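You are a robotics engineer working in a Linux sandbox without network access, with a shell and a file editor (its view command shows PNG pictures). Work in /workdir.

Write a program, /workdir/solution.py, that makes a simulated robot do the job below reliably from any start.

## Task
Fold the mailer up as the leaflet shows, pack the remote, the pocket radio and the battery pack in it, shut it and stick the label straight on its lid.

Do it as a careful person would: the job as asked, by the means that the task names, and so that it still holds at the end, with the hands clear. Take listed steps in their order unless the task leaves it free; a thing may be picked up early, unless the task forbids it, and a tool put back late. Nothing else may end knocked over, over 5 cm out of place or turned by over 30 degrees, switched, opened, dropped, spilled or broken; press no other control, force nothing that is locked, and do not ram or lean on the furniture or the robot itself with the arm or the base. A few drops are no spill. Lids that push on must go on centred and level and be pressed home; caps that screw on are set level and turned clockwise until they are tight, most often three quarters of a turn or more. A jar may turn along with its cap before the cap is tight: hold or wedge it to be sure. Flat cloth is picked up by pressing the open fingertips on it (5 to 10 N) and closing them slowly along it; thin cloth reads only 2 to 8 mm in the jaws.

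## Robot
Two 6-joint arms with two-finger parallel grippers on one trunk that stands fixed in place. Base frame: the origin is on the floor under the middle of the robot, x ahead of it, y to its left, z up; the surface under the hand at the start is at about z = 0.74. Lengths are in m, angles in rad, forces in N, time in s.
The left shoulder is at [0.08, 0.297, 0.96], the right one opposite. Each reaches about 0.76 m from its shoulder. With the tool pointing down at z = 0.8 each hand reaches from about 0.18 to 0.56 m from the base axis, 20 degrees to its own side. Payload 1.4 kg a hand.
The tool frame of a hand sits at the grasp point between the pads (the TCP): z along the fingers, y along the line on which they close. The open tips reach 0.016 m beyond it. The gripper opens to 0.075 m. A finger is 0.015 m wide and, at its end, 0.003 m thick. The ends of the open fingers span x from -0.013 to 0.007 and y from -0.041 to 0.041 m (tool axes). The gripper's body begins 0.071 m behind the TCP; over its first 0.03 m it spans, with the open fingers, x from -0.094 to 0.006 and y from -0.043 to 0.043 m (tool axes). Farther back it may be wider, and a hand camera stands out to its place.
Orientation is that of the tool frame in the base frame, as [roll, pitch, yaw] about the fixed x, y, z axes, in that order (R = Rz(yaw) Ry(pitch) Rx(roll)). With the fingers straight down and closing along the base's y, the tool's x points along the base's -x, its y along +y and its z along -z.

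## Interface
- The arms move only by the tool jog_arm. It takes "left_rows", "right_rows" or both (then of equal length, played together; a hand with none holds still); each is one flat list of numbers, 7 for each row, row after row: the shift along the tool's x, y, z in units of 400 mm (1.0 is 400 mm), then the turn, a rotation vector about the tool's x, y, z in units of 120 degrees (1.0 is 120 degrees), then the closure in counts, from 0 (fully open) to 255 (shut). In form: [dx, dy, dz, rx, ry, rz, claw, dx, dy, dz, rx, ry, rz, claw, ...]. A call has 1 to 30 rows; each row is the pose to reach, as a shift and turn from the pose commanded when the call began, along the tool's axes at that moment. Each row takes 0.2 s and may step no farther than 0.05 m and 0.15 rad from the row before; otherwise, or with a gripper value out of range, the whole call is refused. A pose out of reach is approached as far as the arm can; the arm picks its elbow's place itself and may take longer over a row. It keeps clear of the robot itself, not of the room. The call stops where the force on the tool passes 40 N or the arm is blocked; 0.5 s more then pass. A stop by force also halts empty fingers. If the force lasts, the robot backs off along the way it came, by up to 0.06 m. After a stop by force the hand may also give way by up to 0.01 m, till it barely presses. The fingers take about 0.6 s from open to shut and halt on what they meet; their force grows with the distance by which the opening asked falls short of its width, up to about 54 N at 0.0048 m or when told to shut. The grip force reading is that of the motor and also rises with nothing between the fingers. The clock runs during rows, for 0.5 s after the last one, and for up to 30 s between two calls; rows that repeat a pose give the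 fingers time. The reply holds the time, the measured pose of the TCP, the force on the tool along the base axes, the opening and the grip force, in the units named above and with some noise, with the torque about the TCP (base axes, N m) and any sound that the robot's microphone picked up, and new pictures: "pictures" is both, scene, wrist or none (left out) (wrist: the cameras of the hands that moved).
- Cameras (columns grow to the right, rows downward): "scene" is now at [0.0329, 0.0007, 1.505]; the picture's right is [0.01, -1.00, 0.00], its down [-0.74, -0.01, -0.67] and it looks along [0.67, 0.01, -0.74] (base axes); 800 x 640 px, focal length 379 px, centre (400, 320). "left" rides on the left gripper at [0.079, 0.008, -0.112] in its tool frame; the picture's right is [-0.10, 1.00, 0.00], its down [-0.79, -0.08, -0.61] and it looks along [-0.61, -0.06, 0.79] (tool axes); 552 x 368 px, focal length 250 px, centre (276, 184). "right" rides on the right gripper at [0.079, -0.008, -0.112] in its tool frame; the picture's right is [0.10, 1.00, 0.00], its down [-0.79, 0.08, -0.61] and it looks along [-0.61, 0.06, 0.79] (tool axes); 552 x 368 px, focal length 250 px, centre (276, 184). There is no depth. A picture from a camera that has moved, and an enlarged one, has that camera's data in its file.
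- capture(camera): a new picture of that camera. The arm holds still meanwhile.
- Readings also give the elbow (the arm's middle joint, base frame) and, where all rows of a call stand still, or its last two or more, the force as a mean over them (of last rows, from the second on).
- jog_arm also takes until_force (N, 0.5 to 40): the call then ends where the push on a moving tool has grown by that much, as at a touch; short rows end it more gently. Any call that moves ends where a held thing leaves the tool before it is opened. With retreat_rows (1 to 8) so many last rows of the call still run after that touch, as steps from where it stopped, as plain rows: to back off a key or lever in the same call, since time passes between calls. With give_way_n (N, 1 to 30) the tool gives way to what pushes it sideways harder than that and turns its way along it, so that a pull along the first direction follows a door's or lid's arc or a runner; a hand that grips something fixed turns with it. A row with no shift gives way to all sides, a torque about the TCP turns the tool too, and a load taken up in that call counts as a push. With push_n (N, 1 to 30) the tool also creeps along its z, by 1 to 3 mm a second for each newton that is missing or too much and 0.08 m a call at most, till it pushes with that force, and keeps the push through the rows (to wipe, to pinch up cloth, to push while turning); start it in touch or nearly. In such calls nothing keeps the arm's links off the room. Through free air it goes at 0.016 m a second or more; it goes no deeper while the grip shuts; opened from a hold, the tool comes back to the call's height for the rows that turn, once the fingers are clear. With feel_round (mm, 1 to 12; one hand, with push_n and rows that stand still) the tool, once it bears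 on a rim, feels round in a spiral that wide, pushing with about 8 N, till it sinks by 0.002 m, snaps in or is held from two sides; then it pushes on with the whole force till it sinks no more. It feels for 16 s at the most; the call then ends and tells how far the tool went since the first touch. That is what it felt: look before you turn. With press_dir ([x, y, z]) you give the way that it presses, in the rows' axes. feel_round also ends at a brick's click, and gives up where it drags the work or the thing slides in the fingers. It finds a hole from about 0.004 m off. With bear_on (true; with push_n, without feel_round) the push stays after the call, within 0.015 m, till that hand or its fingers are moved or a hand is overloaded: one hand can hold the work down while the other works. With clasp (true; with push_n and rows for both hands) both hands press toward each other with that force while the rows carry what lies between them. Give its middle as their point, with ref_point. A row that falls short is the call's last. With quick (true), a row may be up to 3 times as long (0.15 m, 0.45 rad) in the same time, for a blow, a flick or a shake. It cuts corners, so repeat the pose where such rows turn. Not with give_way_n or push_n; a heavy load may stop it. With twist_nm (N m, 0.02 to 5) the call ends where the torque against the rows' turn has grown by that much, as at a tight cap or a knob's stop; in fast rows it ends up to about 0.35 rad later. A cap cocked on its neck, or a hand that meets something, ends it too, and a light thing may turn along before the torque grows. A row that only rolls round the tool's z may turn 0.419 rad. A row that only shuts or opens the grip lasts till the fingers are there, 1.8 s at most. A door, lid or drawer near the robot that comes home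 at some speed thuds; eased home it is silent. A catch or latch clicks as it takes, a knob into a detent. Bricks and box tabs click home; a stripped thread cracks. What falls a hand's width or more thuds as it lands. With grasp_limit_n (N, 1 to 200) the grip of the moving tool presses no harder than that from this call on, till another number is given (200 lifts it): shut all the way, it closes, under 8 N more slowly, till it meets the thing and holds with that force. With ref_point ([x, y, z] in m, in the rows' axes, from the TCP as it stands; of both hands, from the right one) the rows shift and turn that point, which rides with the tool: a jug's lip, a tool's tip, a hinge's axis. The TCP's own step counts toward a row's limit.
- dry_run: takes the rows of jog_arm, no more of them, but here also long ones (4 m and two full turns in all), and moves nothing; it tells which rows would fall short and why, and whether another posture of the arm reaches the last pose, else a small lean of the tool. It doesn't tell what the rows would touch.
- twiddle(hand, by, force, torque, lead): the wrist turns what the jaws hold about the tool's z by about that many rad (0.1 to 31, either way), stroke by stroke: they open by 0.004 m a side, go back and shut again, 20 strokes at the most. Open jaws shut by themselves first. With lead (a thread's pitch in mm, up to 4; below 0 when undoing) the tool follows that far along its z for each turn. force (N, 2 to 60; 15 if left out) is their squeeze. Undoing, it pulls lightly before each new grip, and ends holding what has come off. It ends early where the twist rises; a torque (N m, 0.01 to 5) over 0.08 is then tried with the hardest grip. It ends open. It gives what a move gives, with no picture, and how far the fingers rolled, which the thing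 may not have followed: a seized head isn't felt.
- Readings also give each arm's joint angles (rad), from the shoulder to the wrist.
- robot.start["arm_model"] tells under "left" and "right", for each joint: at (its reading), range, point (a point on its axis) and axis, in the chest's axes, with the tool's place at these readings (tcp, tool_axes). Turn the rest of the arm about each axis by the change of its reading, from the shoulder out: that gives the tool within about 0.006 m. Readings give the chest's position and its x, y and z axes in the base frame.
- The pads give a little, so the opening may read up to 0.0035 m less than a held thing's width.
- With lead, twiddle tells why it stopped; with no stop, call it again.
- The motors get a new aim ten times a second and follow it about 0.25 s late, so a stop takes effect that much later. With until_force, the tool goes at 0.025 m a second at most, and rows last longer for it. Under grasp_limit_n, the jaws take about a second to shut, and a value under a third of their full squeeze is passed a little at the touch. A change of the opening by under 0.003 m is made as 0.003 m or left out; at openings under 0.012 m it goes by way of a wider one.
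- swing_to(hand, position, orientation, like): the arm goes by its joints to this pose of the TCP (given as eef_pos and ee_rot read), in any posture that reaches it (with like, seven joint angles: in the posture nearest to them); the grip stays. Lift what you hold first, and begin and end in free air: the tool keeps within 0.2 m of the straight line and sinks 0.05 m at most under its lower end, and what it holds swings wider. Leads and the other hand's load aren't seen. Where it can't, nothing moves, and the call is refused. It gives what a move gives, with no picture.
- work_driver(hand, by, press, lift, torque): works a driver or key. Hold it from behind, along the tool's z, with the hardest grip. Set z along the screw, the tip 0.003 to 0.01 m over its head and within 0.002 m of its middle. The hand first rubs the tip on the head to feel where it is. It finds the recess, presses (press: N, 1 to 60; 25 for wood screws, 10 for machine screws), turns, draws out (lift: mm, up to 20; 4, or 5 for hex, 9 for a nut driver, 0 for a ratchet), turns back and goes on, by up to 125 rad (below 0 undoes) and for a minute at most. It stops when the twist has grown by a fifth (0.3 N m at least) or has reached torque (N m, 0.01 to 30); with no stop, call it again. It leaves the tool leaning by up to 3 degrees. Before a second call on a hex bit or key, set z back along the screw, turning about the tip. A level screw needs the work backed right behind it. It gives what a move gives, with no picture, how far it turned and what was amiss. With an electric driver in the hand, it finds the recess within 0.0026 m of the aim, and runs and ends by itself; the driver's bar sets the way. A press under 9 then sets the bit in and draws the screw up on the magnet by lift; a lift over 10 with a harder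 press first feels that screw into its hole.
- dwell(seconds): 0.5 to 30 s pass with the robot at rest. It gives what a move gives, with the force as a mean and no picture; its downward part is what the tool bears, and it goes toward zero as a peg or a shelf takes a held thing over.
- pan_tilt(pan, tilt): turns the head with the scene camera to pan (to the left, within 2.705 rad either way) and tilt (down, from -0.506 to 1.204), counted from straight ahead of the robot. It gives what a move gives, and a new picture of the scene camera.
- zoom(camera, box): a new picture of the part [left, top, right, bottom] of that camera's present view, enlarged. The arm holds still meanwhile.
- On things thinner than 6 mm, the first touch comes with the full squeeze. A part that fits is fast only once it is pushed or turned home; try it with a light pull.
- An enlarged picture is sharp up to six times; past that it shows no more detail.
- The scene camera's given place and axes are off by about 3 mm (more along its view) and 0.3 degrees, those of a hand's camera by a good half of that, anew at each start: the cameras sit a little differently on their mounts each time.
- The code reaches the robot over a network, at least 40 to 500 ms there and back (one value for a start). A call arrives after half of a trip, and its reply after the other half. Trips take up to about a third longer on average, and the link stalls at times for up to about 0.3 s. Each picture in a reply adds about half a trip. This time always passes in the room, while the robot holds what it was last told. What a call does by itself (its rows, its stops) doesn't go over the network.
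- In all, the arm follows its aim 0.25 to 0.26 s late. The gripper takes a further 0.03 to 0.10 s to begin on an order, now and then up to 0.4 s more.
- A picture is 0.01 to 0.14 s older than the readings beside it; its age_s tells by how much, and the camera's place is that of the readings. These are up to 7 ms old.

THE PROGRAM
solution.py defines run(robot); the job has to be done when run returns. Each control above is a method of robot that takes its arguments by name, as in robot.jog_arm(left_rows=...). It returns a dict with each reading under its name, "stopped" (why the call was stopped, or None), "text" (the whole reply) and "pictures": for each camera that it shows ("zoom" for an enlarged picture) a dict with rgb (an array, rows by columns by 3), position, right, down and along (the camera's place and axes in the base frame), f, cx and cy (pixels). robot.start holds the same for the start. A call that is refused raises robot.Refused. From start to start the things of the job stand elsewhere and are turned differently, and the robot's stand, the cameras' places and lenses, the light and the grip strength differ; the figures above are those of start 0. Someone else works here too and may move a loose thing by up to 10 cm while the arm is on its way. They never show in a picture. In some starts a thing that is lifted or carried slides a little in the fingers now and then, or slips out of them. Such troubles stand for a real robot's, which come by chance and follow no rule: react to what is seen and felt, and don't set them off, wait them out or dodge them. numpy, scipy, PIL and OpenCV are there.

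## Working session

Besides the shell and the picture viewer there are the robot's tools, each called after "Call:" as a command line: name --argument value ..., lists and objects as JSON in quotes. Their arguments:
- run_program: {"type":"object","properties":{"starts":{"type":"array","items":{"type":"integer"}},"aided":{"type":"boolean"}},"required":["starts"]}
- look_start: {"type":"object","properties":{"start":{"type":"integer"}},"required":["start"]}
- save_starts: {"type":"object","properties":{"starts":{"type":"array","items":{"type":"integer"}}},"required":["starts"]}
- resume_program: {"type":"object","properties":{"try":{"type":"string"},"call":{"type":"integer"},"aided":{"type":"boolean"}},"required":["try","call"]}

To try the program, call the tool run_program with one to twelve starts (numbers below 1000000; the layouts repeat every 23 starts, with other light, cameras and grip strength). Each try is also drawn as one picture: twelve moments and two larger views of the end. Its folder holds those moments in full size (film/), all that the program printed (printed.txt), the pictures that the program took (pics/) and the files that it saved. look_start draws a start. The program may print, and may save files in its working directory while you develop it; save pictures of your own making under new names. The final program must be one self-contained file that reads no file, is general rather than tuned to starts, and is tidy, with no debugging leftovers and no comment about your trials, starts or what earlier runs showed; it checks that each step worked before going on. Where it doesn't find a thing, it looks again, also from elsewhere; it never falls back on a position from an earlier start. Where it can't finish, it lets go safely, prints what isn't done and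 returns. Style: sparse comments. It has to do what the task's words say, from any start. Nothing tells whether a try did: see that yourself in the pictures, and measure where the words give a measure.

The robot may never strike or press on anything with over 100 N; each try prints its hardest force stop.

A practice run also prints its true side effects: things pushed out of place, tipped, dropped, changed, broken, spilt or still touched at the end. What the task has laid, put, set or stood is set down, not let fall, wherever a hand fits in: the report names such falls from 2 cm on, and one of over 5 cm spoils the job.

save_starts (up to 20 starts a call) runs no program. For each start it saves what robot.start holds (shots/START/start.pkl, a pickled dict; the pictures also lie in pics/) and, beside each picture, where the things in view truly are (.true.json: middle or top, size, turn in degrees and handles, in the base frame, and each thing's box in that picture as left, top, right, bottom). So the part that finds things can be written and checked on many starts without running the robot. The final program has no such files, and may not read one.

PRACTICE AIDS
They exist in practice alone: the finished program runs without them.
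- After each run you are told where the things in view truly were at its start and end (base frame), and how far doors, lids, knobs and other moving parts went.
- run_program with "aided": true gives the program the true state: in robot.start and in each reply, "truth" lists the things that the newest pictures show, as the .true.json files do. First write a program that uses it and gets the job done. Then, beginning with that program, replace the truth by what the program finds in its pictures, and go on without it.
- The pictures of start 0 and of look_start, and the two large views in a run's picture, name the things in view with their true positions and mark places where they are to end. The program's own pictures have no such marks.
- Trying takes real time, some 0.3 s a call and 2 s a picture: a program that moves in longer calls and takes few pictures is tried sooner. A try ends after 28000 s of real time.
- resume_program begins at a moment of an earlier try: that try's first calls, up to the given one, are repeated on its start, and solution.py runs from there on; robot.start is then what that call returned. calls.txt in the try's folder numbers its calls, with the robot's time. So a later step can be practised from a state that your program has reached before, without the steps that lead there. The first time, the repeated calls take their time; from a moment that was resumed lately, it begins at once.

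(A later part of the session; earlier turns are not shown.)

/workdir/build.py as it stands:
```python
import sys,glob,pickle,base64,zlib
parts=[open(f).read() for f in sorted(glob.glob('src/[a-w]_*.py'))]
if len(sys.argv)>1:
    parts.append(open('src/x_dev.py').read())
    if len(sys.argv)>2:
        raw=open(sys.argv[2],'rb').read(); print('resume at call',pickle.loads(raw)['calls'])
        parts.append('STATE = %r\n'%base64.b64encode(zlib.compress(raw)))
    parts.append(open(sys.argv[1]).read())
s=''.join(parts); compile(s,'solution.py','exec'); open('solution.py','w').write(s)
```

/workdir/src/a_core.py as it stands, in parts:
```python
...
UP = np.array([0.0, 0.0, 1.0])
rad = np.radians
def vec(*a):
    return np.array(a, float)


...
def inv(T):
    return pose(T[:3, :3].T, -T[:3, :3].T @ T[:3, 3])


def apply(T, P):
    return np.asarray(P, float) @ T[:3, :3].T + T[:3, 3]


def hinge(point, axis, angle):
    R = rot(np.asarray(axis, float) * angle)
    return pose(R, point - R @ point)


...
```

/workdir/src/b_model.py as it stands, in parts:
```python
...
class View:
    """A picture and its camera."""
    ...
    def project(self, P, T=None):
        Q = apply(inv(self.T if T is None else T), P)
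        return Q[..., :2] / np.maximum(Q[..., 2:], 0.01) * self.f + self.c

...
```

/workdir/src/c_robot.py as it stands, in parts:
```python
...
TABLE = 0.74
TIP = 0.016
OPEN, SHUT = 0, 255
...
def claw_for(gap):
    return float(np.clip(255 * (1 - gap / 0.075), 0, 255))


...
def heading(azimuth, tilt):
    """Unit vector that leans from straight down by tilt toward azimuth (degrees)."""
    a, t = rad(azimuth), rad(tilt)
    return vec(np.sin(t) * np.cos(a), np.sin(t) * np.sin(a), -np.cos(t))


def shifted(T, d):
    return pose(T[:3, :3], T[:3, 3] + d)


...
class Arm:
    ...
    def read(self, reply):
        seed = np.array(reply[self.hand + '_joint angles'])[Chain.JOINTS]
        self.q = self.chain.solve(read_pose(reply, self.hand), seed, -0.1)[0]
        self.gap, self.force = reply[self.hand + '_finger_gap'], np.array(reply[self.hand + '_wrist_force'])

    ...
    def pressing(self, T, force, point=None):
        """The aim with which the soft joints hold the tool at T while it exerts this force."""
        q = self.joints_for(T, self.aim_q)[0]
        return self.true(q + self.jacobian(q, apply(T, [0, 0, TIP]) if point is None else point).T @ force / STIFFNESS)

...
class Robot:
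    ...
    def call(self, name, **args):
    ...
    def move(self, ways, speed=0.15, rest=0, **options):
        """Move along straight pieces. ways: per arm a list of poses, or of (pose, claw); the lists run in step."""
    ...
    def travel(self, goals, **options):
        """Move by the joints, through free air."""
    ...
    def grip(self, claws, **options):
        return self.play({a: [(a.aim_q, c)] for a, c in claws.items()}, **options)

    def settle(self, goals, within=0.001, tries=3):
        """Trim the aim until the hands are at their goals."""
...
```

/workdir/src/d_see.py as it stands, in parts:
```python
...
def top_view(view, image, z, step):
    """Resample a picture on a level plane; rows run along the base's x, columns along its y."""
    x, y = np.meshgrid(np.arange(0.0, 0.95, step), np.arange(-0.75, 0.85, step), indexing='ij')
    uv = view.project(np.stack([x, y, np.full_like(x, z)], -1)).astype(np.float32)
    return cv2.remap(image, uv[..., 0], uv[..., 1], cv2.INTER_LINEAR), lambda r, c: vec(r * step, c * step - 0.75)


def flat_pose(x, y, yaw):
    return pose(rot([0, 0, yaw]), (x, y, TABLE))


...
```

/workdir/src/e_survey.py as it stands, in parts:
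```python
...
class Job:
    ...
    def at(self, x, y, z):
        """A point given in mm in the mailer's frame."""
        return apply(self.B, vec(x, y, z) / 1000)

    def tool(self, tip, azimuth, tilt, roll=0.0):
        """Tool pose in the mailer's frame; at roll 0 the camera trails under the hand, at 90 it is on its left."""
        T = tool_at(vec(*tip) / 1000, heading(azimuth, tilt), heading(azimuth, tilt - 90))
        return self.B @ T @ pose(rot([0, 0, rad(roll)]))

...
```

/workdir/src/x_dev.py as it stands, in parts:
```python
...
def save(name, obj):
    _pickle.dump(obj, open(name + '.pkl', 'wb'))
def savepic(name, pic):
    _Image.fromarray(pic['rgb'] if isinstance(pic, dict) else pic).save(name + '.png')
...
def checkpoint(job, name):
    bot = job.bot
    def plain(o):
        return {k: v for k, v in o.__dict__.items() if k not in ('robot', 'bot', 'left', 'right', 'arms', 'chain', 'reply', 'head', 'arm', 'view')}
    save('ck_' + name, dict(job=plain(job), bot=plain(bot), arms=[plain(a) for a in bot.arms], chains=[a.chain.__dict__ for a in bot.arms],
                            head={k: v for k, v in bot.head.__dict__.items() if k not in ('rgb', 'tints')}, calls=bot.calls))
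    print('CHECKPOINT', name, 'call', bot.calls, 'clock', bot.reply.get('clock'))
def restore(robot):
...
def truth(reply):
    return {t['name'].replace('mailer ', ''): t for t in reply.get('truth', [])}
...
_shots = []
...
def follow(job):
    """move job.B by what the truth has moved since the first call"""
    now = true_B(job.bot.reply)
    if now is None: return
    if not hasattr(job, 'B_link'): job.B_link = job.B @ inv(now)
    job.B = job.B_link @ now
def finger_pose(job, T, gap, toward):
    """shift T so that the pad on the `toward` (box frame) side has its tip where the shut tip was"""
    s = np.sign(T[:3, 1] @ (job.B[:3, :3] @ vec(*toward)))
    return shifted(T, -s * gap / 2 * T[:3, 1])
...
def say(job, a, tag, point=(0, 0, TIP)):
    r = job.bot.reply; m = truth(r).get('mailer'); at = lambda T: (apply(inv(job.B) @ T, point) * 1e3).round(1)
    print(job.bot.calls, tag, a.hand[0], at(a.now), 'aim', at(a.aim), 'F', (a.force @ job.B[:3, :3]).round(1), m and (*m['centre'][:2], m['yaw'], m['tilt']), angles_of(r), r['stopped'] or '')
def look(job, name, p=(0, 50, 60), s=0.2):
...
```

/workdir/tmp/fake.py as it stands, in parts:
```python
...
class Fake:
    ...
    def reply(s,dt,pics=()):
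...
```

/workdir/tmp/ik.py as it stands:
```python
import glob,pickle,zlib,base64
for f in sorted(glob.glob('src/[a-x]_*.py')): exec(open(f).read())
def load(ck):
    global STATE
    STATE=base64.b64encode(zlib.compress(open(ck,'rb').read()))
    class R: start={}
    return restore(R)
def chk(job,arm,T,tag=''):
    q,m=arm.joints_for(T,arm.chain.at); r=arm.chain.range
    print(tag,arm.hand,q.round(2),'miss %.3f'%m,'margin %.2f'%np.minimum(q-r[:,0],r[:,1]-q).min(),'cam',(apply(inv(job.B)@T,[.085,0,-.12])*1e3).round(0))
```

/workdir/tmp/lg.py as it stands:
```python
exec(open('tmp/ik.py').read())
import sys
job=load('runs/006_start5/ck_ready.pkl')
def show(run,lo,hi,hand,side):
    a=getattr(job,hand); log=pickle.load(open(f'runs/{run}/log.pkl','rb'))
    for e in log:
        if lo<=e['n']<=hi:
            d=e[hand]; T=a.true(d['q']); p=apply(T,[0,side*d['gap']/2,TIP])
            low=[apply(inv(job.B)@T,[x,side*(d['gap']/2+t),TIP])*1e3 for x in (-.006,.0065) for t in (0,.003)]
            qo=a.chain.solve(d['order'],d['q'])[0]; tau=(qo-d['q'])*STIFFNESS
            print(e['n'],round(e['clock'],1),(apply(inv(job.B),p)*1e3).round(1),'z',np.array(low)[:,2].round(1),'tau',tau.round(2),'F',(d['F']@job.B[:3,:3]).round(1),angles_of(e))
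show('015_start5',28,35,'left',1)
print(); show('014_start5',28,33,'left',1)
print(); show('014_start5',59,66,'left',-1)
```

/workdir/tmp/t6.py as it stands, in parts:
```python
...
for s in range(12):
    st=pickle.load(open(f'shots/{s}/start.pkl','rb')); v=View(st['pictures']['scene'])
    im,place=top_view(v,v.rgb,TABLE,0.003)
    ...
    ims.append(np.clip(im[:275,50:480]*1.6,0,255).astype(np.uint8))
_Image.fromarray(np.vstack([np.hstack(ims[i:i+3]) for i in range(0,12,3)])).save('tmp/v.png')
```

```bash
cd /workdir; cat >> src/x_dev.py <<'E'
def closeup(job, arm, name, point, half=46):
    uv = View(dict(rgb=np.zeros((368, 552, 3)), f=250, cx=276, cy=184, right=[1, 0, 0], down=[0, 1, 0], along=[0, 0, 1], position=[0, 0, 0])).project(vec(*point), arm.camera)
    box = [int(uv[0] - half), int(uv[1] - half * 2 / 3), int(uv[0] + half), int(uv[1] + half * 2 / 3)]
    v = job.bot.call('zoom', camera=arm.hand, box=box)['pictures']['zoom']['rgb']
    im = np.zeros((360, 450, 3), np.uint8); im[:300] = np.clip(cv2.resize(v, (450, 300), interpolation=cv2.INTER_AREA) * 1.5, 0, 255)
    cv2.putText(im, f'{len(_shots)} {name}', (8, 340), 0, 0.8, (255, 255, 0), 2); _shots.append(im)
    S = _shots + [0 * _shots[0]] * (-len(_shots) % 3)
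    savepic('sheet', np.vstack([np.hstack(S[i:i + 3]) for i in range(0, len(S), 3)]))
E
cat > tmp/e15.py <<'E'
def run(robot):
    job=restore(robot)
    bot,L,R=job.bot,job.left,job.right
    W=lambda *f: job.B[:3,:3]@vec(*f)
    def hold(arm,H,f=20,claw=SHUT,lift=0.05):
        bot.travel({arm:(shifted(H,lift*UP),claw)})
        bot.move({arm:[shifted(H,0.007*UP)]})
        bot.move({arm:arm.pressing(H,W(0,0,-f))},speed=0.08); follow(job)
    def trial(arm,name,crease,az,length,roll,lean,N,tilt,gap,first=False):
        d=heading(az,90); crease=vec(*crease,0)
        def g(a,out,z,n=0,v=0):
            u=-d*np.cos(rad(a))+UP*np.sin(rad(a))
            T=job.tool(crease+(length+out)*u+z*UP,az,tilt,roll); tip=apply(T,[0,0,TIP]); T=hinge(tip,W(*d),rad(lean))@T
            return arm.pressing(shifted(T,-np.sign(T[:3,1]@W(*(-d)))*(gap/2 if gap else 0.003)*T[:3,1]),W(*(-n*u+v*UP)),tip)
        T=g(0,0,0); pt=(0,np.sign(T[:3,1]@W(*(-d)))*(gap/2 if gap else -0.003),TIP)
        tip=lambda:(apply(inv(job.B)@arm.now,pt)*1e3).round(1).tolist()
        ang=lambda:truth(bot.reply).get(name,{}).get('now',-1)
        if first: bot.travel({arm:(g(0,10,60),claw_for(gap))})
        bot.move({arm:(g(0,10,9),claw_for(gap))}); bot.settle({arm:g(0,10,9)},0.002,1)
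        if first: look(job,'before',(-100,150,0),0.1)
        print('TRIAL',name,'N',N,'tilt',tilt,'gap',gap,'start',ang())
        bot.move({arm:g(0,10,1,0,-1.5)},speed=0.05); s=[tip()]
        bot.move({arm:[g(0,0,1,1.5,-1.5),g(0,0,1,N,-1.5)]},speed=0.06); s.append(tip()); print('  down,push',*s,ang())
        closeup(job,arm,f'N{N} t{tilt} g{gap}',pt)
        last=0
        for a in (0,3,6,9,12,15,18,22):
            bot.move({arm:g(a,0,0,N,min(a/6,1.5))},speed=0.03); print('   ',a,tip(),ang(),'edge z %.1f'%(length*np.sin(rad(ang()))))
            if ang()<last-1 or (a>=9 and ang()<1): break
            last=ang()
        bot.move({arm:[g(a,12,4),g(0,14,12)]})
        return ang()
    follow(job)
    hold(R,job.tool((30,200,5),140,40,0),22,lift=0.06)
    first=True
    for N,tilt,gap in ((2.5,15,0.075),(5,15,0.075),(9,15,0.075),(5,12,0),(5,0,0.075)):
        if trial(L,'left lid wing',(-92.3,205),0,55.7,-90,10,N,tilt,gap,first)>3: break
        first=False
E
python3 build.py tmp/e15.py runs/006_start5/ck_ready.pkl && python3 tmp/fake.py 2>&1 | cut -c1-150 | grep -v "^    [0-9]"
```

```text
resume at call 21
   call 24 rows 10 zbody L 269 R -81  jmargin L 0.10 R 0.93 clear [479. 107.] <<<<<<
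   call 25 rows 18 zbody L 85 R -81  jmargin L 0.12 R 0.93 clear [132. 108.] <<<<<<
   call 26 rows 2 zbody L 31 R -81  jmargin L 0.51 R 0.93 clear [119. 167.] <<<<<<
   call 27 rows 1 zbody L 37 R -81  jmargin L 0.56 R 0.93 clear [123. 166.] <<<<<<
28 LOOK 0 before {}
TRIAL left lid wing N 2.5 tilt 15 gap 0.075 start -1
   call 29 rows 2 zbody L 17 R -81  jmargin L 0.59 R 0.93 clear [118. 164.] <<<<<<
   call 30 rows 3 zbody L 21 R -81  jmargin L 0.58 R 0.93 clear [ 98. 158.] <<<<<<
  down,push [-159.4, 199.0, -9.2] [-130.9, 200.6, -2.0] -1
   call 32 rows 2 zbody L 29 R -81  jmargin L 0.60 R 0.93 clear [ 99. 160.] <<<<<<
   call 33 rows 1 zbody L 38 R -81  jmargin L 0.59 R 0.93 clear [101. 162.] <<<<<<
   call 34 rows 1 zbody L 42 R -81  jmargin L 0.58 R 0.93 clear [102. 163.] <<<<<<
   call 35 rows 1 zbody L 47 R -81  jmargin L 0.57 R 0.93 clear [103. 164.] <<<<<<
   call 36 rows 2 zbody L 40 R -81  jmargin L 0.57 R 0.93 clear [126. 171.] <<<<<<
   call 37 rows 1 zbody L 33 R -81  jmargin L 0.58 R 0.93 clear [121. 167.] <<<<<<
   call 38 rows 1 zbody L 37 R -81  jmargin L 0.58 R 0.93 clear [122. 169.] <<<<<<
TRIAL left lid wing N 5 tilt 15 gap 0.075 start -1
   call 39 rows 2 zbody L 17 R -81  jmargin L 0.60 R 0.93 clear [119. 164.] <<<<<<
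   call 40 rows 4 zbody L 21 R -81  jmargin L 0.58 R 0.93 clear [ 87. 158.] <<<<<<
  down,push [-160.6, 199.5, -9.3] [-113.9, 199.7, 4.3] -1
   call 42 rows 2 zbody L 34 R -81  jmargin L 0.62 R 0.93 clear [ 89. 161.] <<<<<<
   call 43 rows 1 zbody L 41 R -81  jmargin L 0.60 R 0.93 clear [ 90. 162.] <<<<<<
   call 44 rows 1 zbody L 45 R -81  jmargin L 0.60 R 0.93 clear [ 91. 163.] <<<<<<
   call 45 rows 1 zbody L 48 R -81  jmargin L 0.59 R 0.93 clear [ 93. 163.] <<<<<<
   call 46 rows 3 zbody L 40 R -81  jmargin L 0.57 R 0.93 clear [109. 168.] <<<<<<
   call 47 rows 1 zbody L 33 R -81  jmargin L 0.58 R 0.93 clear [121. 167.] <<<<<<
   call 48 rows 1 zbody L 37 R -81  jmargin L 0.58 R 0.93 clear [122. 169.] <<<<<<
TRIAL left lid wing N 9 tilt 15 gap 0.075 start -1
   call 49 rows 2 zbody L 17 R -81  jmargin L 0.60 R 0.93 clear [119. 164.] <<<<<<
   call 50 rows 7 zbody L 21 R -81  jmargin L 0.58 R 0.93 clear [ 73. 158.] <<<<<<
  down,push [-160.6, 199.5, -9.3] [-87.3, 196.7, 15.0] -1
   call 52 rows 2 zbody L 41 R -81  jmargin L 0.65 R 0.93 clear [ 71. 160.] <<<<<<
   call 53 rows 1 zbody L 46 R -81  jmargin L 0.63 R 0.93 clear [ 71. 161.] <<<<<<
   call 54 rows 1 zbody L 49 R -81  jmargin L 0.63 R 0.93 clear [ 70. 162.] <<<<<<
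   call 55 rows 1 zbody L 52 R -81  jmargin L 0.62 R 0.93 clear [ 70. 162.] <<<<<<
   call 56 rows 4 zbody L 40 R -81  jmargin L 0.57 R 0.93 clear [ 93. 166.] <<<<<<
   call 57 rows 2 zbody L 38 R -81  jmargin L 0.60 R 0.93 clear [155. 174.] <<<<<<
   call 58 rows 1 zbody L 37 R -81  jmargin L 0.62 R 0.93 clear [178. 176.] <<<<<<
TRIAL left lid wing N 5 tilt 12 gap 0 start -1
   call 59 rows 2 zbody L 18 R -81  jmargin L 0.63 R 0.93 clear [174. 171.] <<<<<<
   call 60 rows 4 zbody L 22 R -81  jmargin L 0.62 R 0.93 clear [143. 167.] <<<<<<
  down,push [-157.5, 200.4, -8.4] [-110.1, 199.6, 7.1] -1
   call 62 rows 2 zbody L 38 R -81  jmargin L 0.65 R 0.93 clear [142. 169.] <<<<<<
   call 63 rows 1 zbody L 44 R -81  jmargin L 0.64 R 0.93 clear [142. 170.] <<<<<<
   call 64 rows 1 zbody L 48 R -81  jmargin L 0.63 R 0.93 clear [142. 171.] <<<<<<
   call 65 rows 1 zbody L 52 R -81  jmargin L 0.62 R 0.93 clear [142. 172.] <<<<<<
   call 66 rows 3 zbody L 41 R -81  jmargin L 0.60 R 0.93 clear [166. 175.] <<<<<<
   call 67 rows 2 zbody L 35 R -81  jmargin L 0.27 R 0.93 clear [110. 131.] <<<<<<
   call 68 rows 1 zbody L 40 R -81  jmargin L 0.28 R 0.93 clear [113. 135.] <<<<<<
TRIAL left lid wing N 5 tilt 0 gap 0.075 start -1
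   call 69 rows 2 zbody L 25 R -81  jmargin L 0.31 R 0.93 clear [105. 135.] <<<<<<
   call 70 rows 4 zbody L 25 R -81  jmargin L 0.34 R 0.93 clear [ 77. 134.] <<<<<<
  down,push [-164.0, 189.7, -4.9] [-121.0, 185.4, 1.0] -1
   call 72 rows 1 zbody L 35 R -81  jmargin L 0.38 R 0.93 clear [ 79. 135.] <<<<<<
   call 73 rows 1 zbody L 38 R -81  jmargin L 0.37 R 0.93 clear [ 79. 136.] <<<<<<
   call 74 rows 1 zbody L 42 R -81  jmargin L 0.36 R 0.93 clear [ 79. 137.] <<<<<<
   call 75 rows 1 zbody L 45 R -81  jmargin L 0.36 R 0.93 clear [ 80. 138.] <<<<<<
   call 76 rows 3 zbody L 36 R -81  jmargin L 0.30 R 0.93 clear [101. 139.] <<<<<<
sim time 67.70000000000002
```

Call:
resume_program --try "006_start5" --call 21 --aided true

```text
start 5: the program ran to its end; ended at 134 s after 65 calls; force stops 0; side effects: parcel lid is still touched; picture: runs/017_start5/film.png
truly, at the start (base frame, m): mailer middle [0.365, -0.052, 0.741], turned -82.0 degrees; remote middle [0.586, 0.256, 0.748], turned 99.0 degrees; mailer inside top [0.369, -0.051, 0.743], turned -82.0 degrees; pocket radio middle [0.322, 0.414, 0.749], turned 83.0 degrees; battery pack middle [0.488, 0.218, 0.748], turned -44.0 degrees; label middle [0.594, -0.294, 0.815], turned -107.0 degrees; mailer front wall middle [0.27, -0.065, 0.741], turned to 0.0 degrees (shut 90.0, open 0.0); mailer right front ear middle [0.289, -0.192, 0.741], turned to -0.0 degrees (shut 90.0, open 0.0); mailer right outer wall middle [0.384, -0.186, 0.741], turned to 0.0 degrees (shut 90.0, open 0.0); mailer back wall middle [0.461, -0.038, 0.741], turned to -0.0 degrees (shut 90.0, open 0.0); mailer right wall top middle [0.389, -0.222, 0.741], turned to 0.0 degrees (shut 90.0, open 0.0); mailer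 left front ear middle [0.253, 0.062, 0.741], turned to -0.0 degrees (shut 90.0, open 0.0); mailer left outer wall middle [0.346, 0.083, 0.741], turned to 0.0 degrees (shut 90.0, open 0.0); mailer right back ear middle [0.477, -0.166, 0.741], turned to 0.0 degrees (shut 90.0, open 0.0); mailer right inner wall middle [0.394, -0.257, 0.741], turned to 0.0 degrees (shut 90.0, open 0.0); mailer left wall top middle [0.341, 0.119, 0.741], turned to 0.0 degrees (shut 90.0, open 0.0)
truly, at the end (base frame, m): mailer middle [0.365, -0.052, 0.742], turned -82.0 degrees; remote middle [0.586, 0.256, 0.748], turned 99.0 degrees; mailer inside top [0.369, -0.051, 0.743], turned -82.0 degrees; pocket radio middle [0.322, 0.414, 0.749], turned 83.0 degrees; battery pack middle [0.488, 0.218, 0.748], turned -44.0 degrees; label middle [0.594, -0.294, 0.815], turned -107.0 degrees; mailer left lid wing middle [0.539, 0.091, 0.741], turned to 0.0 degrees (shut 90.0, open 0.0); mailer lid middle [0.555, -0.025, 0.741], turned to 0.0 degrees (shut 90.0, open 0.0); mailer left back ear middle [0.441, 0.089, 0.742], turned to 0.1 degrees (shut 90.0, open 0.0); mailer right lid wing middle [0.572, -0.14, 0.742], turned to 0.2 degrees (shut 90.0, open 0.0); mailer back wall middle [0.461, -0.038, 0.741], turned to -0.0 degrees (shut 90.0, open 0.0); mailer tuck flap middle [0.645, -0.012, 0.741], turned to 0.1 degrees (shut 90.0, open 0.0); mailer right back ear middle [0.478, -0.166, 0.742], turned to 0.1 degrees (shut 90.0, open 0.0); mailer left outer wall middle [0.346, 0.083, 0.742], turned to -0.0 degrees (shut 90.0, open 0.0); mailer left wall top middle [0.341, 0.118, 0.742], turned to -0.0 degrees (shut 90.0, open 0.0); mailer left inner wall middle [0.336, 0.153, 0.742], turned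 to -0.0 degrees (shut 90.0, open 0.0)
truly, parts that move: mailer front wall turns from 90 (shut) to 0 (open) degrees: 0 at the start, 0 to 0 on the way, 0 at the end; mailer right front ear turns from 90 (shut) to 0 (open) degrees: -0 at the start, -0 to -0 on the way, -0 at the end; mailer right outer wall turns from 90 (shut) to 0 (open) degrees: 0 at the start, 0 to 0 on the way, 0 at the end; mailer back wall turns from 90 (shut) to 0 (open) degrees: -0 at the start, -0 to -0 on the way, -0 at the end; mailer right wall top turns from 90 (shut) to 0 (open) degrees: 0 at the start, 0 to 0 on the way, 0 at the end; mailer left front ear turns from 90 (shut) to 0 (open) degrees: -0 at the start, -0 to -0 on the way, -0 at the end; mailer left outer wall turns from 90 (shut) to 0 (open) degrees: 0 at the start, 0 to 0 on the way, -0 at the end; mailer right back ear turns from 90 (shut) to 0 (open) degrees: 0 at the start, 0 to 0.1 on the way, 0.1 at the end
28 LOOK 0 before {'rl_wing': 0.2}
TRIAL left lid wing N 2.5 tilt 15 gap 0.075 start 0.0
  down,push [-157.3, 202.2, 1.9] [-144.4, 202.1, 3.3] 0.0
    0 [-144.9, 203.6, 2.4] 0.0 edge z 0.0
    3 [-145.0, 203.4, 3.5] 0.0 edge z 0.0
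    6 [-136.4, 202.5, 8.7] 0.0 edge z 0.0
    9 [-132.5, 207.6, 17.0] 0.0 edge z 0.0
TRIAL left lid wing N 5 tilt 15 gap 0.075 start 0.1
  down,push [-159.8, 202.0, 2.2] [-143.9, 202.1, 2.3] 0.0
    0 [-143.5, 203.1, 4.9] 1.4 edge z 1.4
    3 [-143.6, 202.6, 4.9] 1.4 edge z 1.4
    6 [-143.4, 202.5, 5.5] 2.6 edge z 2.5
    9 [-143.0, 202.8, 8.9] 6.2 edge z 6.0
    12 [-142.9, 202.7, 11.1] 8.1 edge z 7.8
    15 [-142.8, 202.6, 11.2] 8.5 edge z 8.2
    18 [-142.9, 202.4, 13.0] 10.1 edge z 9.8
    22 [-123.6, 196.7, 18.7] 0.0 edge z 0.0
TRIAL left lid wing N 9 tilt 15 gap 0.075 start 0.0
  down,push [-159.3, 202.9, 2.0] [-141.7, 203.5, 3.8] 0.1
    0 [-141.7, 203.6, 4.2] 0.7 edge z 0.7
    3 [-142.0, 203.4, 4.9] 1.4 edge z 1.4
    6 [-141.7, 203.8, 7.4] 3.7 edge z 3.6
    9 [-141.6, 203.8, 8.5] 5.2 edge z 5.0
    12 [-141.0, 204.1, 13.3] 10.0 edge z 9.7
    15 [-141.2, 203.8, 13.1] 9.9 edge z 9.6
    18 [-140.9, 204.0, 15.0] 12.1 edge z 11.7
    22 [-141.0, 203.7, 15.1] 12.0 edge z 11.6
TRIAL left lid wing N 5 tilt 12 gap 0 start 0.0
  down,push [-154.8, 202.8, 1.9] [-143.0, 202.9, 2.8] 0.0
    0 [-143.0, 203.3, 4.0] 0.6 edge z 0.6
    3 [-143.0, 203.2, 3.8] 0.6 edge z 0.6
    6 [-142.8, 203.1, 6.6] 3.4 edge z 3.3
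    9 [-142.6, 203.4, 9.5] 6.2 edge z 6.0
    12 [-142.4, 203.4, 10.9] 8.1 edge z 7.8
    15 [-141.8, 203.3, 14.7] 12.0 edge z 11.6
    18 [-141.6, 203.8, 15.9] 12.5 edge z 12.1
    22 [-116.5, 202.5, 27.0] 0.0 edge z 0.0
TRIAL left lid wing N 5 tilt 0 gap 0.075 start 0.0
  down,push [-161.3, 193.4, 1.0] [-140.9, 187.5, 3.0] 0.2
    0 [-143.1, 184.6, -1.1] 0.6 edge z 0.6
    3 [-134.5, 186.6, 4.2] 0.0 edge z 0.0
    6 [-127.6, 189.4, 10.0] 0.0 edge z 0.0
    9 [-126.0, 188.7, 13.8] 0.0 edge z 0.0
```

View /workdir/runs/017_start5/sheet.png

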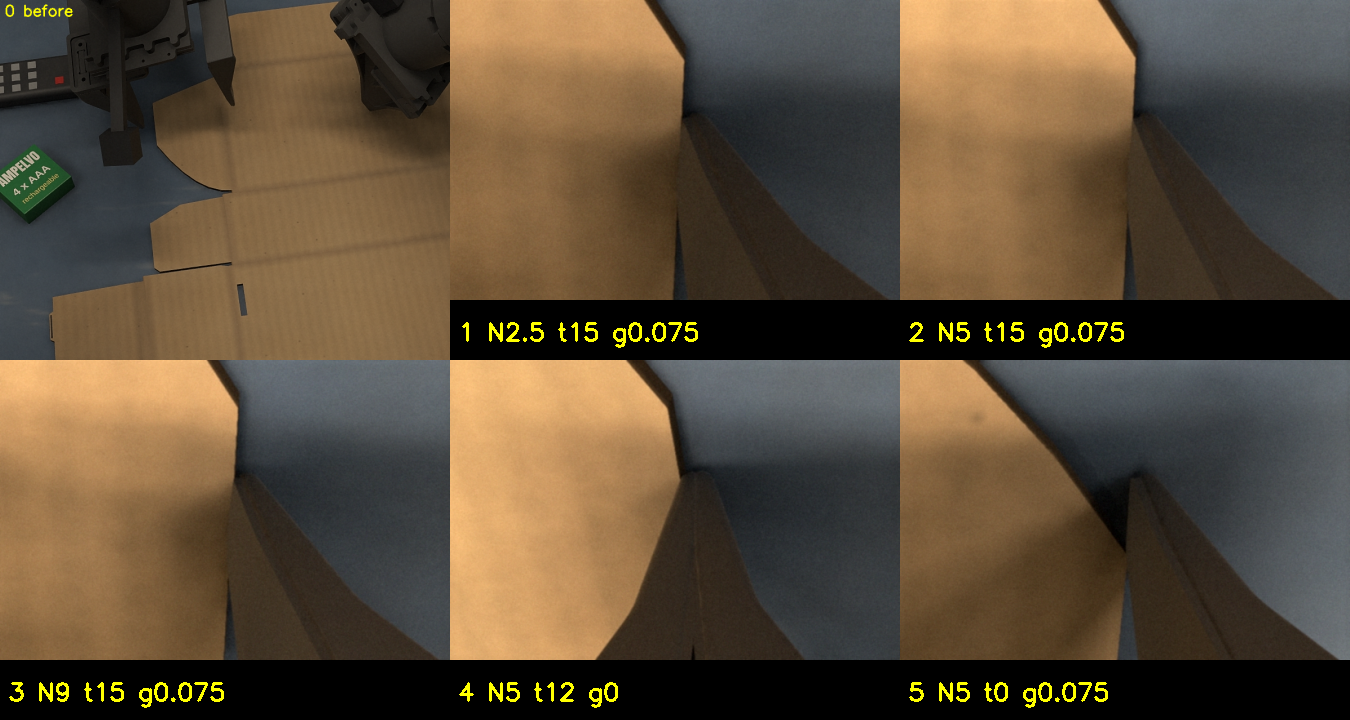

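```bash
cd /workdir; cat > tmp/lg2.py <<'E'
exec(open('tmp/lg.py').read().split("show('015")[0])
show('017_start5',50,62,'left',1)
E
python3 tmp/lg2.py
```

```text
50 98.2 [-160.4  205.3   15.4] z [16.5 15.7 14.3 13.5] tau [-0.43 -0.16  0.87 -0.13  0.01 -0.06] F [ -5.6 -13.    0.5] {'rl_wing': 0.2}
51 99.1 [-158.6  205.    10.1] z [11.2 10.4  9.   8.2] tau [ 0.25  1.16 -1.4   0.09  0.03  0.04] F [-1.2 -2.2  2.3] {'rl_wing': 0.2}
52 100.1 [-159.2  202.9    2.1] z [3.  2.3 1.  0.3] tau [ 0.13  0.78  2.05 -0.39  0.04  0.04] F [-2.6 -2.7  3.7] {'rl_wing': 0.2}
53 102.2 [-141.8  203.5    3.8] z [4.9 4.  2.7 1.9] tau [ 3.84 -0.92  0.24 -1.23 -1.27  0.41] F [-4.2 10.6 -1.2] {'rl_wing': 0.2}
55 103.8 [-141.8  203.6    4.2] z [5.2 4.4 3.1 2.3] tau [ 3.85 -1.61  0.18 -1.3  -1.29  0.42] F [-8.6 -0.3 -1.9] {'ll_wing': 0.7, 'rl_wing': 0.2}
56 104.6 [-142.   203.4    4.9] z [5.9 5.1 3.8 3. ] tau [ 3.93 -1.14 -1.5  -0.95 -1.27  0.41] F [-7.4  3.2 -1.5] {'ll_wing': 1.4, 'rl_wing': 0.2}
57 105.5 [-141.8  203.8    7.4] z [8.4 7.6 6.3 5.5] tau [ 3.92 -1.44 -1.04 -0.98 -1.26  0.43] F [-6.6  1.7 -4.4] {'ll_wing': 3.7, 'rl_wing': 0.2}
58 106.3 [-141.7  203.8    8.5] z [9.5 8.7 7.4 6.6] tau [ 3.91 -2.   -0.45 -1.01 -1.25  0.43] F [-8.   0.8 -1.6] {'ll_wing': 5.2, 'rl_wing': 0.2}
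59 107.2 [-141.   204.1   13.3] z [14.3 13.5 12.2 11.4] tau [ 3.89 -1.95  1.07 -1.22 -1.2   0.42] F [-5.2  8.5 -0.8] {'ll_wing': 10.0, 'rl_wing': 0.2}
60 108.0 [-141.2  203.8   13.1] z [14.1 13.3 11.9 11.2] tau [ 3.77 -0.9  -0.78 -0.91 -1.21  0.41] F [-4.6  7.4 -0.6] {'ll_wing': 9.9, 'rl_wing': 0.2}
61 108.9 [-140.9  204.    15. ] z [16.  15.2 13.9 13.1] tau [ 3.8  -0.91  0.37 -1.02 -1.17  0.41] F [-7.9 -0.1 -0.1] {'ll_wing': 12.1, 'rl_wing': 0.2}
62 109.8 [-141.1  203.7   15. ] z [16.1 15.3 13.9 13.2] tau [ 3.67 -0.17 -1.17 -0.73 -1.2   0.41] F [-7.   2.3  0.3] {'ll_wing': 12.0, 'rl_wing': 0.2}
```

```bash
cd /workdir
cat > tmp/t10.py <<'E'
exec(open('tmp/ik.py').read())
ims=[]
for s in range(12):
    st=pickle.load(open(f'shots/{s}/start.pkl','rb')); v=View(st['pictures']['scene'])
    im,place=top_view(v,v.rgb,TABLE,0.003)
    im=np.clip(im*1.7,0,255).astype(np.uint8)
    for x in (0.2,0.4,0.6,0.7): cv2.line(im,(0,int(x/0.003)),(im.shape[1],int(x/0.003)),(255,255,0),1)
    for y in (-0.4,-0.2,0,0.2,0.4): cv2.line(im,(int((y+.75)/0.003),0),(int((y+.75)/0.003),im.shape[0]),(255,255,0),1)
    im=im[50:290,50:450][::-1,::-1].copy()
    cv2.putText(im,str(s),(5,25),0,0.8,(255,255,255),2)
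    ims.append(im)
_Image.fromarray(np.vstack([np.hstack(ims[i:i+3]) for i in range(0,12,3)])).save('tmp/v.png')
E
python3 tmp/t10.py
```

```text
(no output)
```

View /workdir/tmp/v.png

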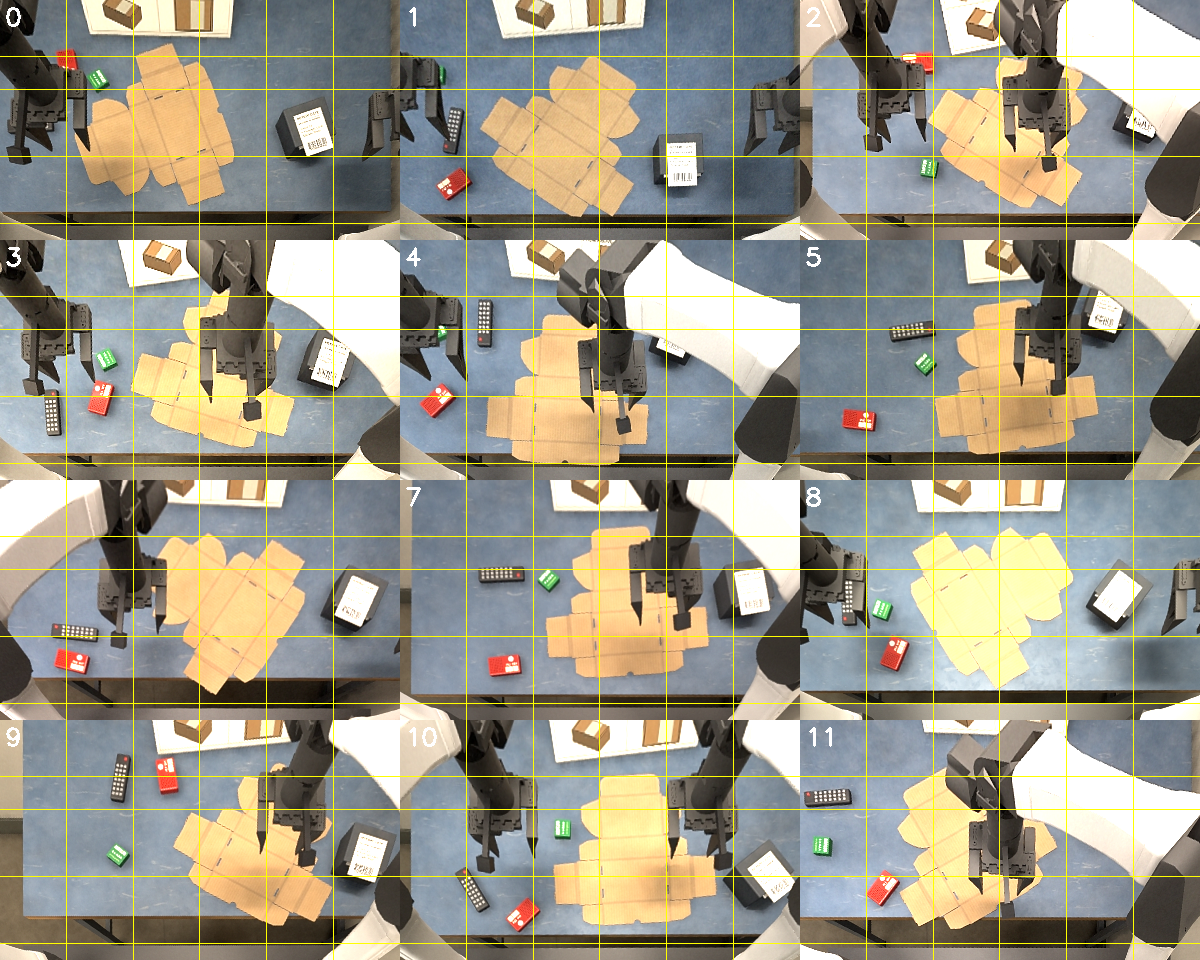

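```bash
cd /workdir; cat > tmp/t11.py <<'E'
exec(open('tmp/ik.py').read())
job=load('runs/006_start5/ck_ready.pkl'); L,R=job.left,job.right
print(L.chain.range.round(2))
for cy in (-0.12,0,0.12):
    job.B=flat_pose(0.385,cy,rad(-90))
    for tilt in (0,-20,-35):
        chk(job,L,job.tool((-60,-95,15),90,tilt,90),f'front cy {cy} tilt {tilt}')
    for tilt in (0,-20,-35):
        chk(job,L,job.tool((-200,0,15),0,tilt,-90),f'  side cy {cy} tilt {tilt}')
E
python3 tmp/t11.py
```

```text
[[-2.58  3.02]
 [-1.54  2.06]
 [ 0.03  3.05]
 [-1.54  1.54]
 [ 0.03  3.11]
 [-2.06  2.06]]
front cy -0.12 tilt 0 left [ 1.04  0.99  1.21  1.01  1.57 -0.58] miss 0.000 margin 0.53 cam [-145.  -95.  151.]
front cy -0.12 tilt -20 left [ 0.93  1.3   0.64  1.48  1.29 -0.71] miss 0.000 margin 0.05 cam [-145.  -48.  143.]
front cy -0.12 tilt -35 left [ 0.87  1.41  0.45  1.43  1.12 -0.84] miss 0.116 margin 0.10 cam [-145.  -17.  126.]
  side cy -0.12 tilt 0 left [0.53 0.87 1.43 0.9  1.57 0.49] miss 0.000 margin 0.64 cam [-200.  -85.  151.]
  side cy -0.12 tilt -20 left [0.64 1.1  1.05 1.28 1.85 0.63] miss 0.000 margin 0.26 cam [-153.  -85.  143.]
  side cy -0.12 tilt -35 left [0.71 1.52 0.24 1.52 2.02 0.77] miss 0.102 margin 0.02 cam [-122.  -85.  126.]
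front cy 0 tilt 0 left [ 0.87  0.66  1.83  0.71  1.57 -0.74] miss 0.000 margin 0.82 cam [-145.  -95.  151.]
front cy 0 tilt -20 left [ 0.76  0.88  1.47  1.11  1.33 -0.89] miss 0.000 margin 0.43 cam [-145.  -48.  143.]
front cy 0 tilt -35 left [ 0.69  1.13  1.12  1.46  1.2  -1.02] miss 0.000 margin 0.07 cam [-145.  -17.  126.]
  side cy 0 tilt 0 left [0.27 0.73 1.72 0.77 1.57 0.22] miss 0.000 margin 0.77 cam [-200.  -85.  151.]
  side cy 0 tilt -20 left [0.41 0.85 1.54 0.96 1.89 0.39] miss 0.000 margin 0.57 cam [-153.  -85.  143.]
  side cy 0 tilt -35 left [0.5  1.01 1.34 1.18 2.1  0.54] miss 0.000 margin 0.36 cam [-122.  -85.  126.]
front cy 0.12 tilt 0 left [ 0.6   0.44  2.23  0.54  1.57 -1.01] miss 0.000 margin 0.83 cam [-145.  -95.  151.]
front cy 0.12 tilt -20 left [ 0.5   0.68  1.87  0.97  1.4  -1.14] miss 0.000 margin 0.57 cam [-145.  -48.  143.]
front cy 0.12 tilt -35 left [ 0.45  0.92  1.56  1.29  1.32 -1.24] miss 0.000 margin 0.24 cam [-145.  -17.  126.]
  side cy 0.12 tilt 0 left [-0.04  0.69  1.79  0.73  1.57 -0.08] miss 0.000 margin 0.80 cam [-200.  -85.  151.]
  side cy 0.12 tilt -20 left [0.12 0.73 1.77 0.76 1.92 0.09] miss 0.000 margin 0.78 cam [-153.  -85.  143.]
  side cy 0.12 tilt -35 left [0.23 0.83 1.69 0.84 2.16 0.23] miss 0.000 margin 0.69 cam [-122.  -85.  126.]
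```

```bash
cd /workdir; cat > tmp/e16.py <<'E'
def run(robot):
    job=restore(robot)
    bot,L,R=job.bot,job.left,job.right
    W=lambda *f: job.B[:3,:3]@vec(*f)
    def hold(arm,H,f=20,claw=SHUT,lift=0.05):
        bot.travel({arm:(shifted(H,lift*UP),claw)})
        bot.move({arm:[shifted(H,0.007*UP),arm.pressing(H,W(0,0,-2)),arm.pressing(H,W(0,0,-f))]},speed=0.1); say(job,arm,'hold'); follow(job)
    def let_go(arm,H,lift=0.05):
        bot.move({arm:[H,shifted(H,lift*UP)]})
    def pinch_lift(arm,edge,az,length,roll,squeeze=16,press=22):
        d=heading(az,90); edge=vec(*edge,0); b=edge+75*d+3*UP
        def g(a,tilt,gap=75):
            return job.tool(a+gap/2*(d*np.cos(rad(tilt))+UP*np.sin(rad(tilt))),az,tilt,roll)
        s=np.sign(g(edge,0)[:3,1]@W(*(-d))); pt=lambda:(0,s*arm.gap/2,TIP)
        P=lambda p: job.at(*p)
        bot.travel({arm:(g(edge-7*d+50*UP,10),OPEN)}); bot.move({arm:g(edge-7*d+9*UP,10)}); bot.settle({arm:g(edge-7*d+9*UP,10)},0.002,1)
        bot.move({arm:[arm.pressing(g(edge-7*d,10),W(0,0,-1.5),P(edge)),arm.pressing(g(edge+3*d,10),W(0,0,-1.5)+W(*d),P(edge))]},speed=0.04); say(job,arm,'touch',pt())
        edge=edge+3*d; b=b+3*d
        bot.move({arm:[arm.pressing(g(edge,2.3),W(0,0,-3)),arm.pressing(g(edge,2.3),W(0,0,-press))]},speed=0.08); say(job,arm,'press',pt())
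        bot.grip({arm:SHUT},grasp_limit_n=squeeze); say(job,arm,f'squeeze {arm.gap} {bot.reply[arm.hand+"_gripper_force"]}',pt())
        for th in (8,16,24,32,42):
            a=edge+length*(d-d*np.cos(rad(th))+UP*np.sin(rad(th))); v=b-a
            T=g(a,np.degrees(np.arctan2(v[2],v@d)),np.linalg.norm(v))
            bot.move({arm:arm.pressing(T,W(0,0,-press),P(b))},speed=0.1); say(job,arm,f'th {th} {arm.gap}',pt())
        look(job,'pinched',(0,-60,0),0.15)
        bot.move({arm:(T,SHUT)}); bot.grip({arm:OPEN},grasp_limit_n=200)
        bot.move({arm:[shifted(T,W(*(-0.012*d+0.015*UP))),g(edge+70*UP,0)]}); say(job,arm,'off'); follow(job)
    follow(job)
    pinch_lift(R,(50,-129.3),90,65.3,-90)
    if truth(bot.reply).get('front wall',{}).get('now',99)<6: return
    H=job.tool((-10,100,5),0,35,0); hold(L,H,20,lift=0.06)
    def f(a,r,tilt=22):
        T=job.tool((20,64-r*np.cos(rad(a)),r*np.sin(rad(a))),90,tilt,-90)
        return finger_pose(job,T,0.075,(0,-1,0))
    bot.move({R:[f(10,205),f(1,205)]}); bot.move({R:f(1,188)},speed=0.05); say(job,R,'under')
    for a in (12,25,40,55):
        bot.move({R:R.pressing(f(a,182-a/6),W(0,2,2))},speed=0.12); say(job,R,f'base {a}')
    look(job,'base up',(0,0,50))
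    bot.move({R:[f(a,178) for a in (40,25,15)]+[f(10,205),f(20,235),f(42,235)]}); say(job,R,'off')
    let_go(L,H,0.1); say(job,L,'free'); follow(job)
    look(job,'free',(0,50,50))
    checkpoint(job,'broken')
E
python3 build.py tmp/e16.py runs/006_start5/ck_ready.pkl && python3 tmp/fake.py -v 2>&1 | cut -c1-150 | grep "call\|rror\|rouble"
```

```text
resume at call 21
   call 22 rows 22 zbody L 269 R 77  jmargin L 0.10 R 0.20 clear [373.  13.] 
   call 23 rows 2 zbody L 269 R 36  jmargin L 0.10 R 0.74 clear [382.  13.] 
   call 24 rows 1 zbody L 269 R 39  jmargin L 0.10 R 0.76 clear [382.  16.] 
   call 25 rows 5 zbody L 269 R 26  jmargin L 0.10 R 0.73 clear [382.  11.] 
   call 26 rows 5 zbody L 269 R -2  jmargin L 0.10 R 0.83 clear [385.  11.] 
   call 27 rows 1 zbody L 269 R 2  jmargin L 0.10 R 0.84 clear [385.  28.] 
   call 28 rows 2 zbody L 269 R 4  jmargin L 0.10 R 0.90 clear [387.  34.] 
   call 29 rows 1 zbody L 269 R 5  jmargin L 0.10 R 0.85 clear [394.  58.] 
   call 30 rows 1 zbody L 269 R 4  jmargin L 0.10 R 0.72 clear [400.  78.] 
   call 31 rows 1 zbody L 269 R -0  jmargin L 0.10 R 0.59 clear [408.  98.] 
   call 32 rows 1 zbody L 269 R -9  jmargin L 0.10 R 0.41 clear [418. 107.] 
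   call 34 rows 2 zbody L 269 R 21  jmargin L 0.10 R 0.23 clear [416. 107.] 
   call 35 rows 1 zbody L 269 R 26  jmargin L 0.10 R 0.23 clear [416.  89.] 
   call 36 rows 7 zbody L 269 R 39  jmargin L 0.10 R 0.24 clear [374.  39.] 
   call 37 rows 21 zbody L 85 R 101  jmargin L 0.14 R 0.82 clear [54. 39.] 
   call 38 rows 10 zbody L -57 R 101  jmargin L 0.96 R 0.82 clear [48. 39.] 
   call 39 rows 6 zbody L -57 R 27  jmargin L 0.96 R 0.68 clear [ 57. -10.] <<<<<<
   call 40 rows 2 zbody L -57 R 28  jmargin L 0.96 R 0.71 clear [77.  1.] <<<<<<
   call 41 rows 3 zbody L -57 R 45  jmargin L 0.96 R 0.75 clear [66. 18.] 
   call 42 rows 2 zbody L -57 R 91  jmargin L 0.96 R 0.84 clear [50. 39.] 
   call 43 rows 2 zbody L -57 R 130  jmargin L 0.96 R 0.97 clear [38. 68.] 
   call 44 rows 2 zbody L -57 R 160  jmargin L 0.96 R 0.86 clear [ 28. 110.] 
   call 46 rows 14 zbody L -57 R 62  jmargin L 0.96 R 0.72 clear [ 34. -14.] <<<<<<
   call 47 rows 8 zbody L -30 R 186  jmargin L 0.80 R 0.75 clear [59. 80.] 
CHECKPOINT broken call 48 clock 44.800000000000004
```

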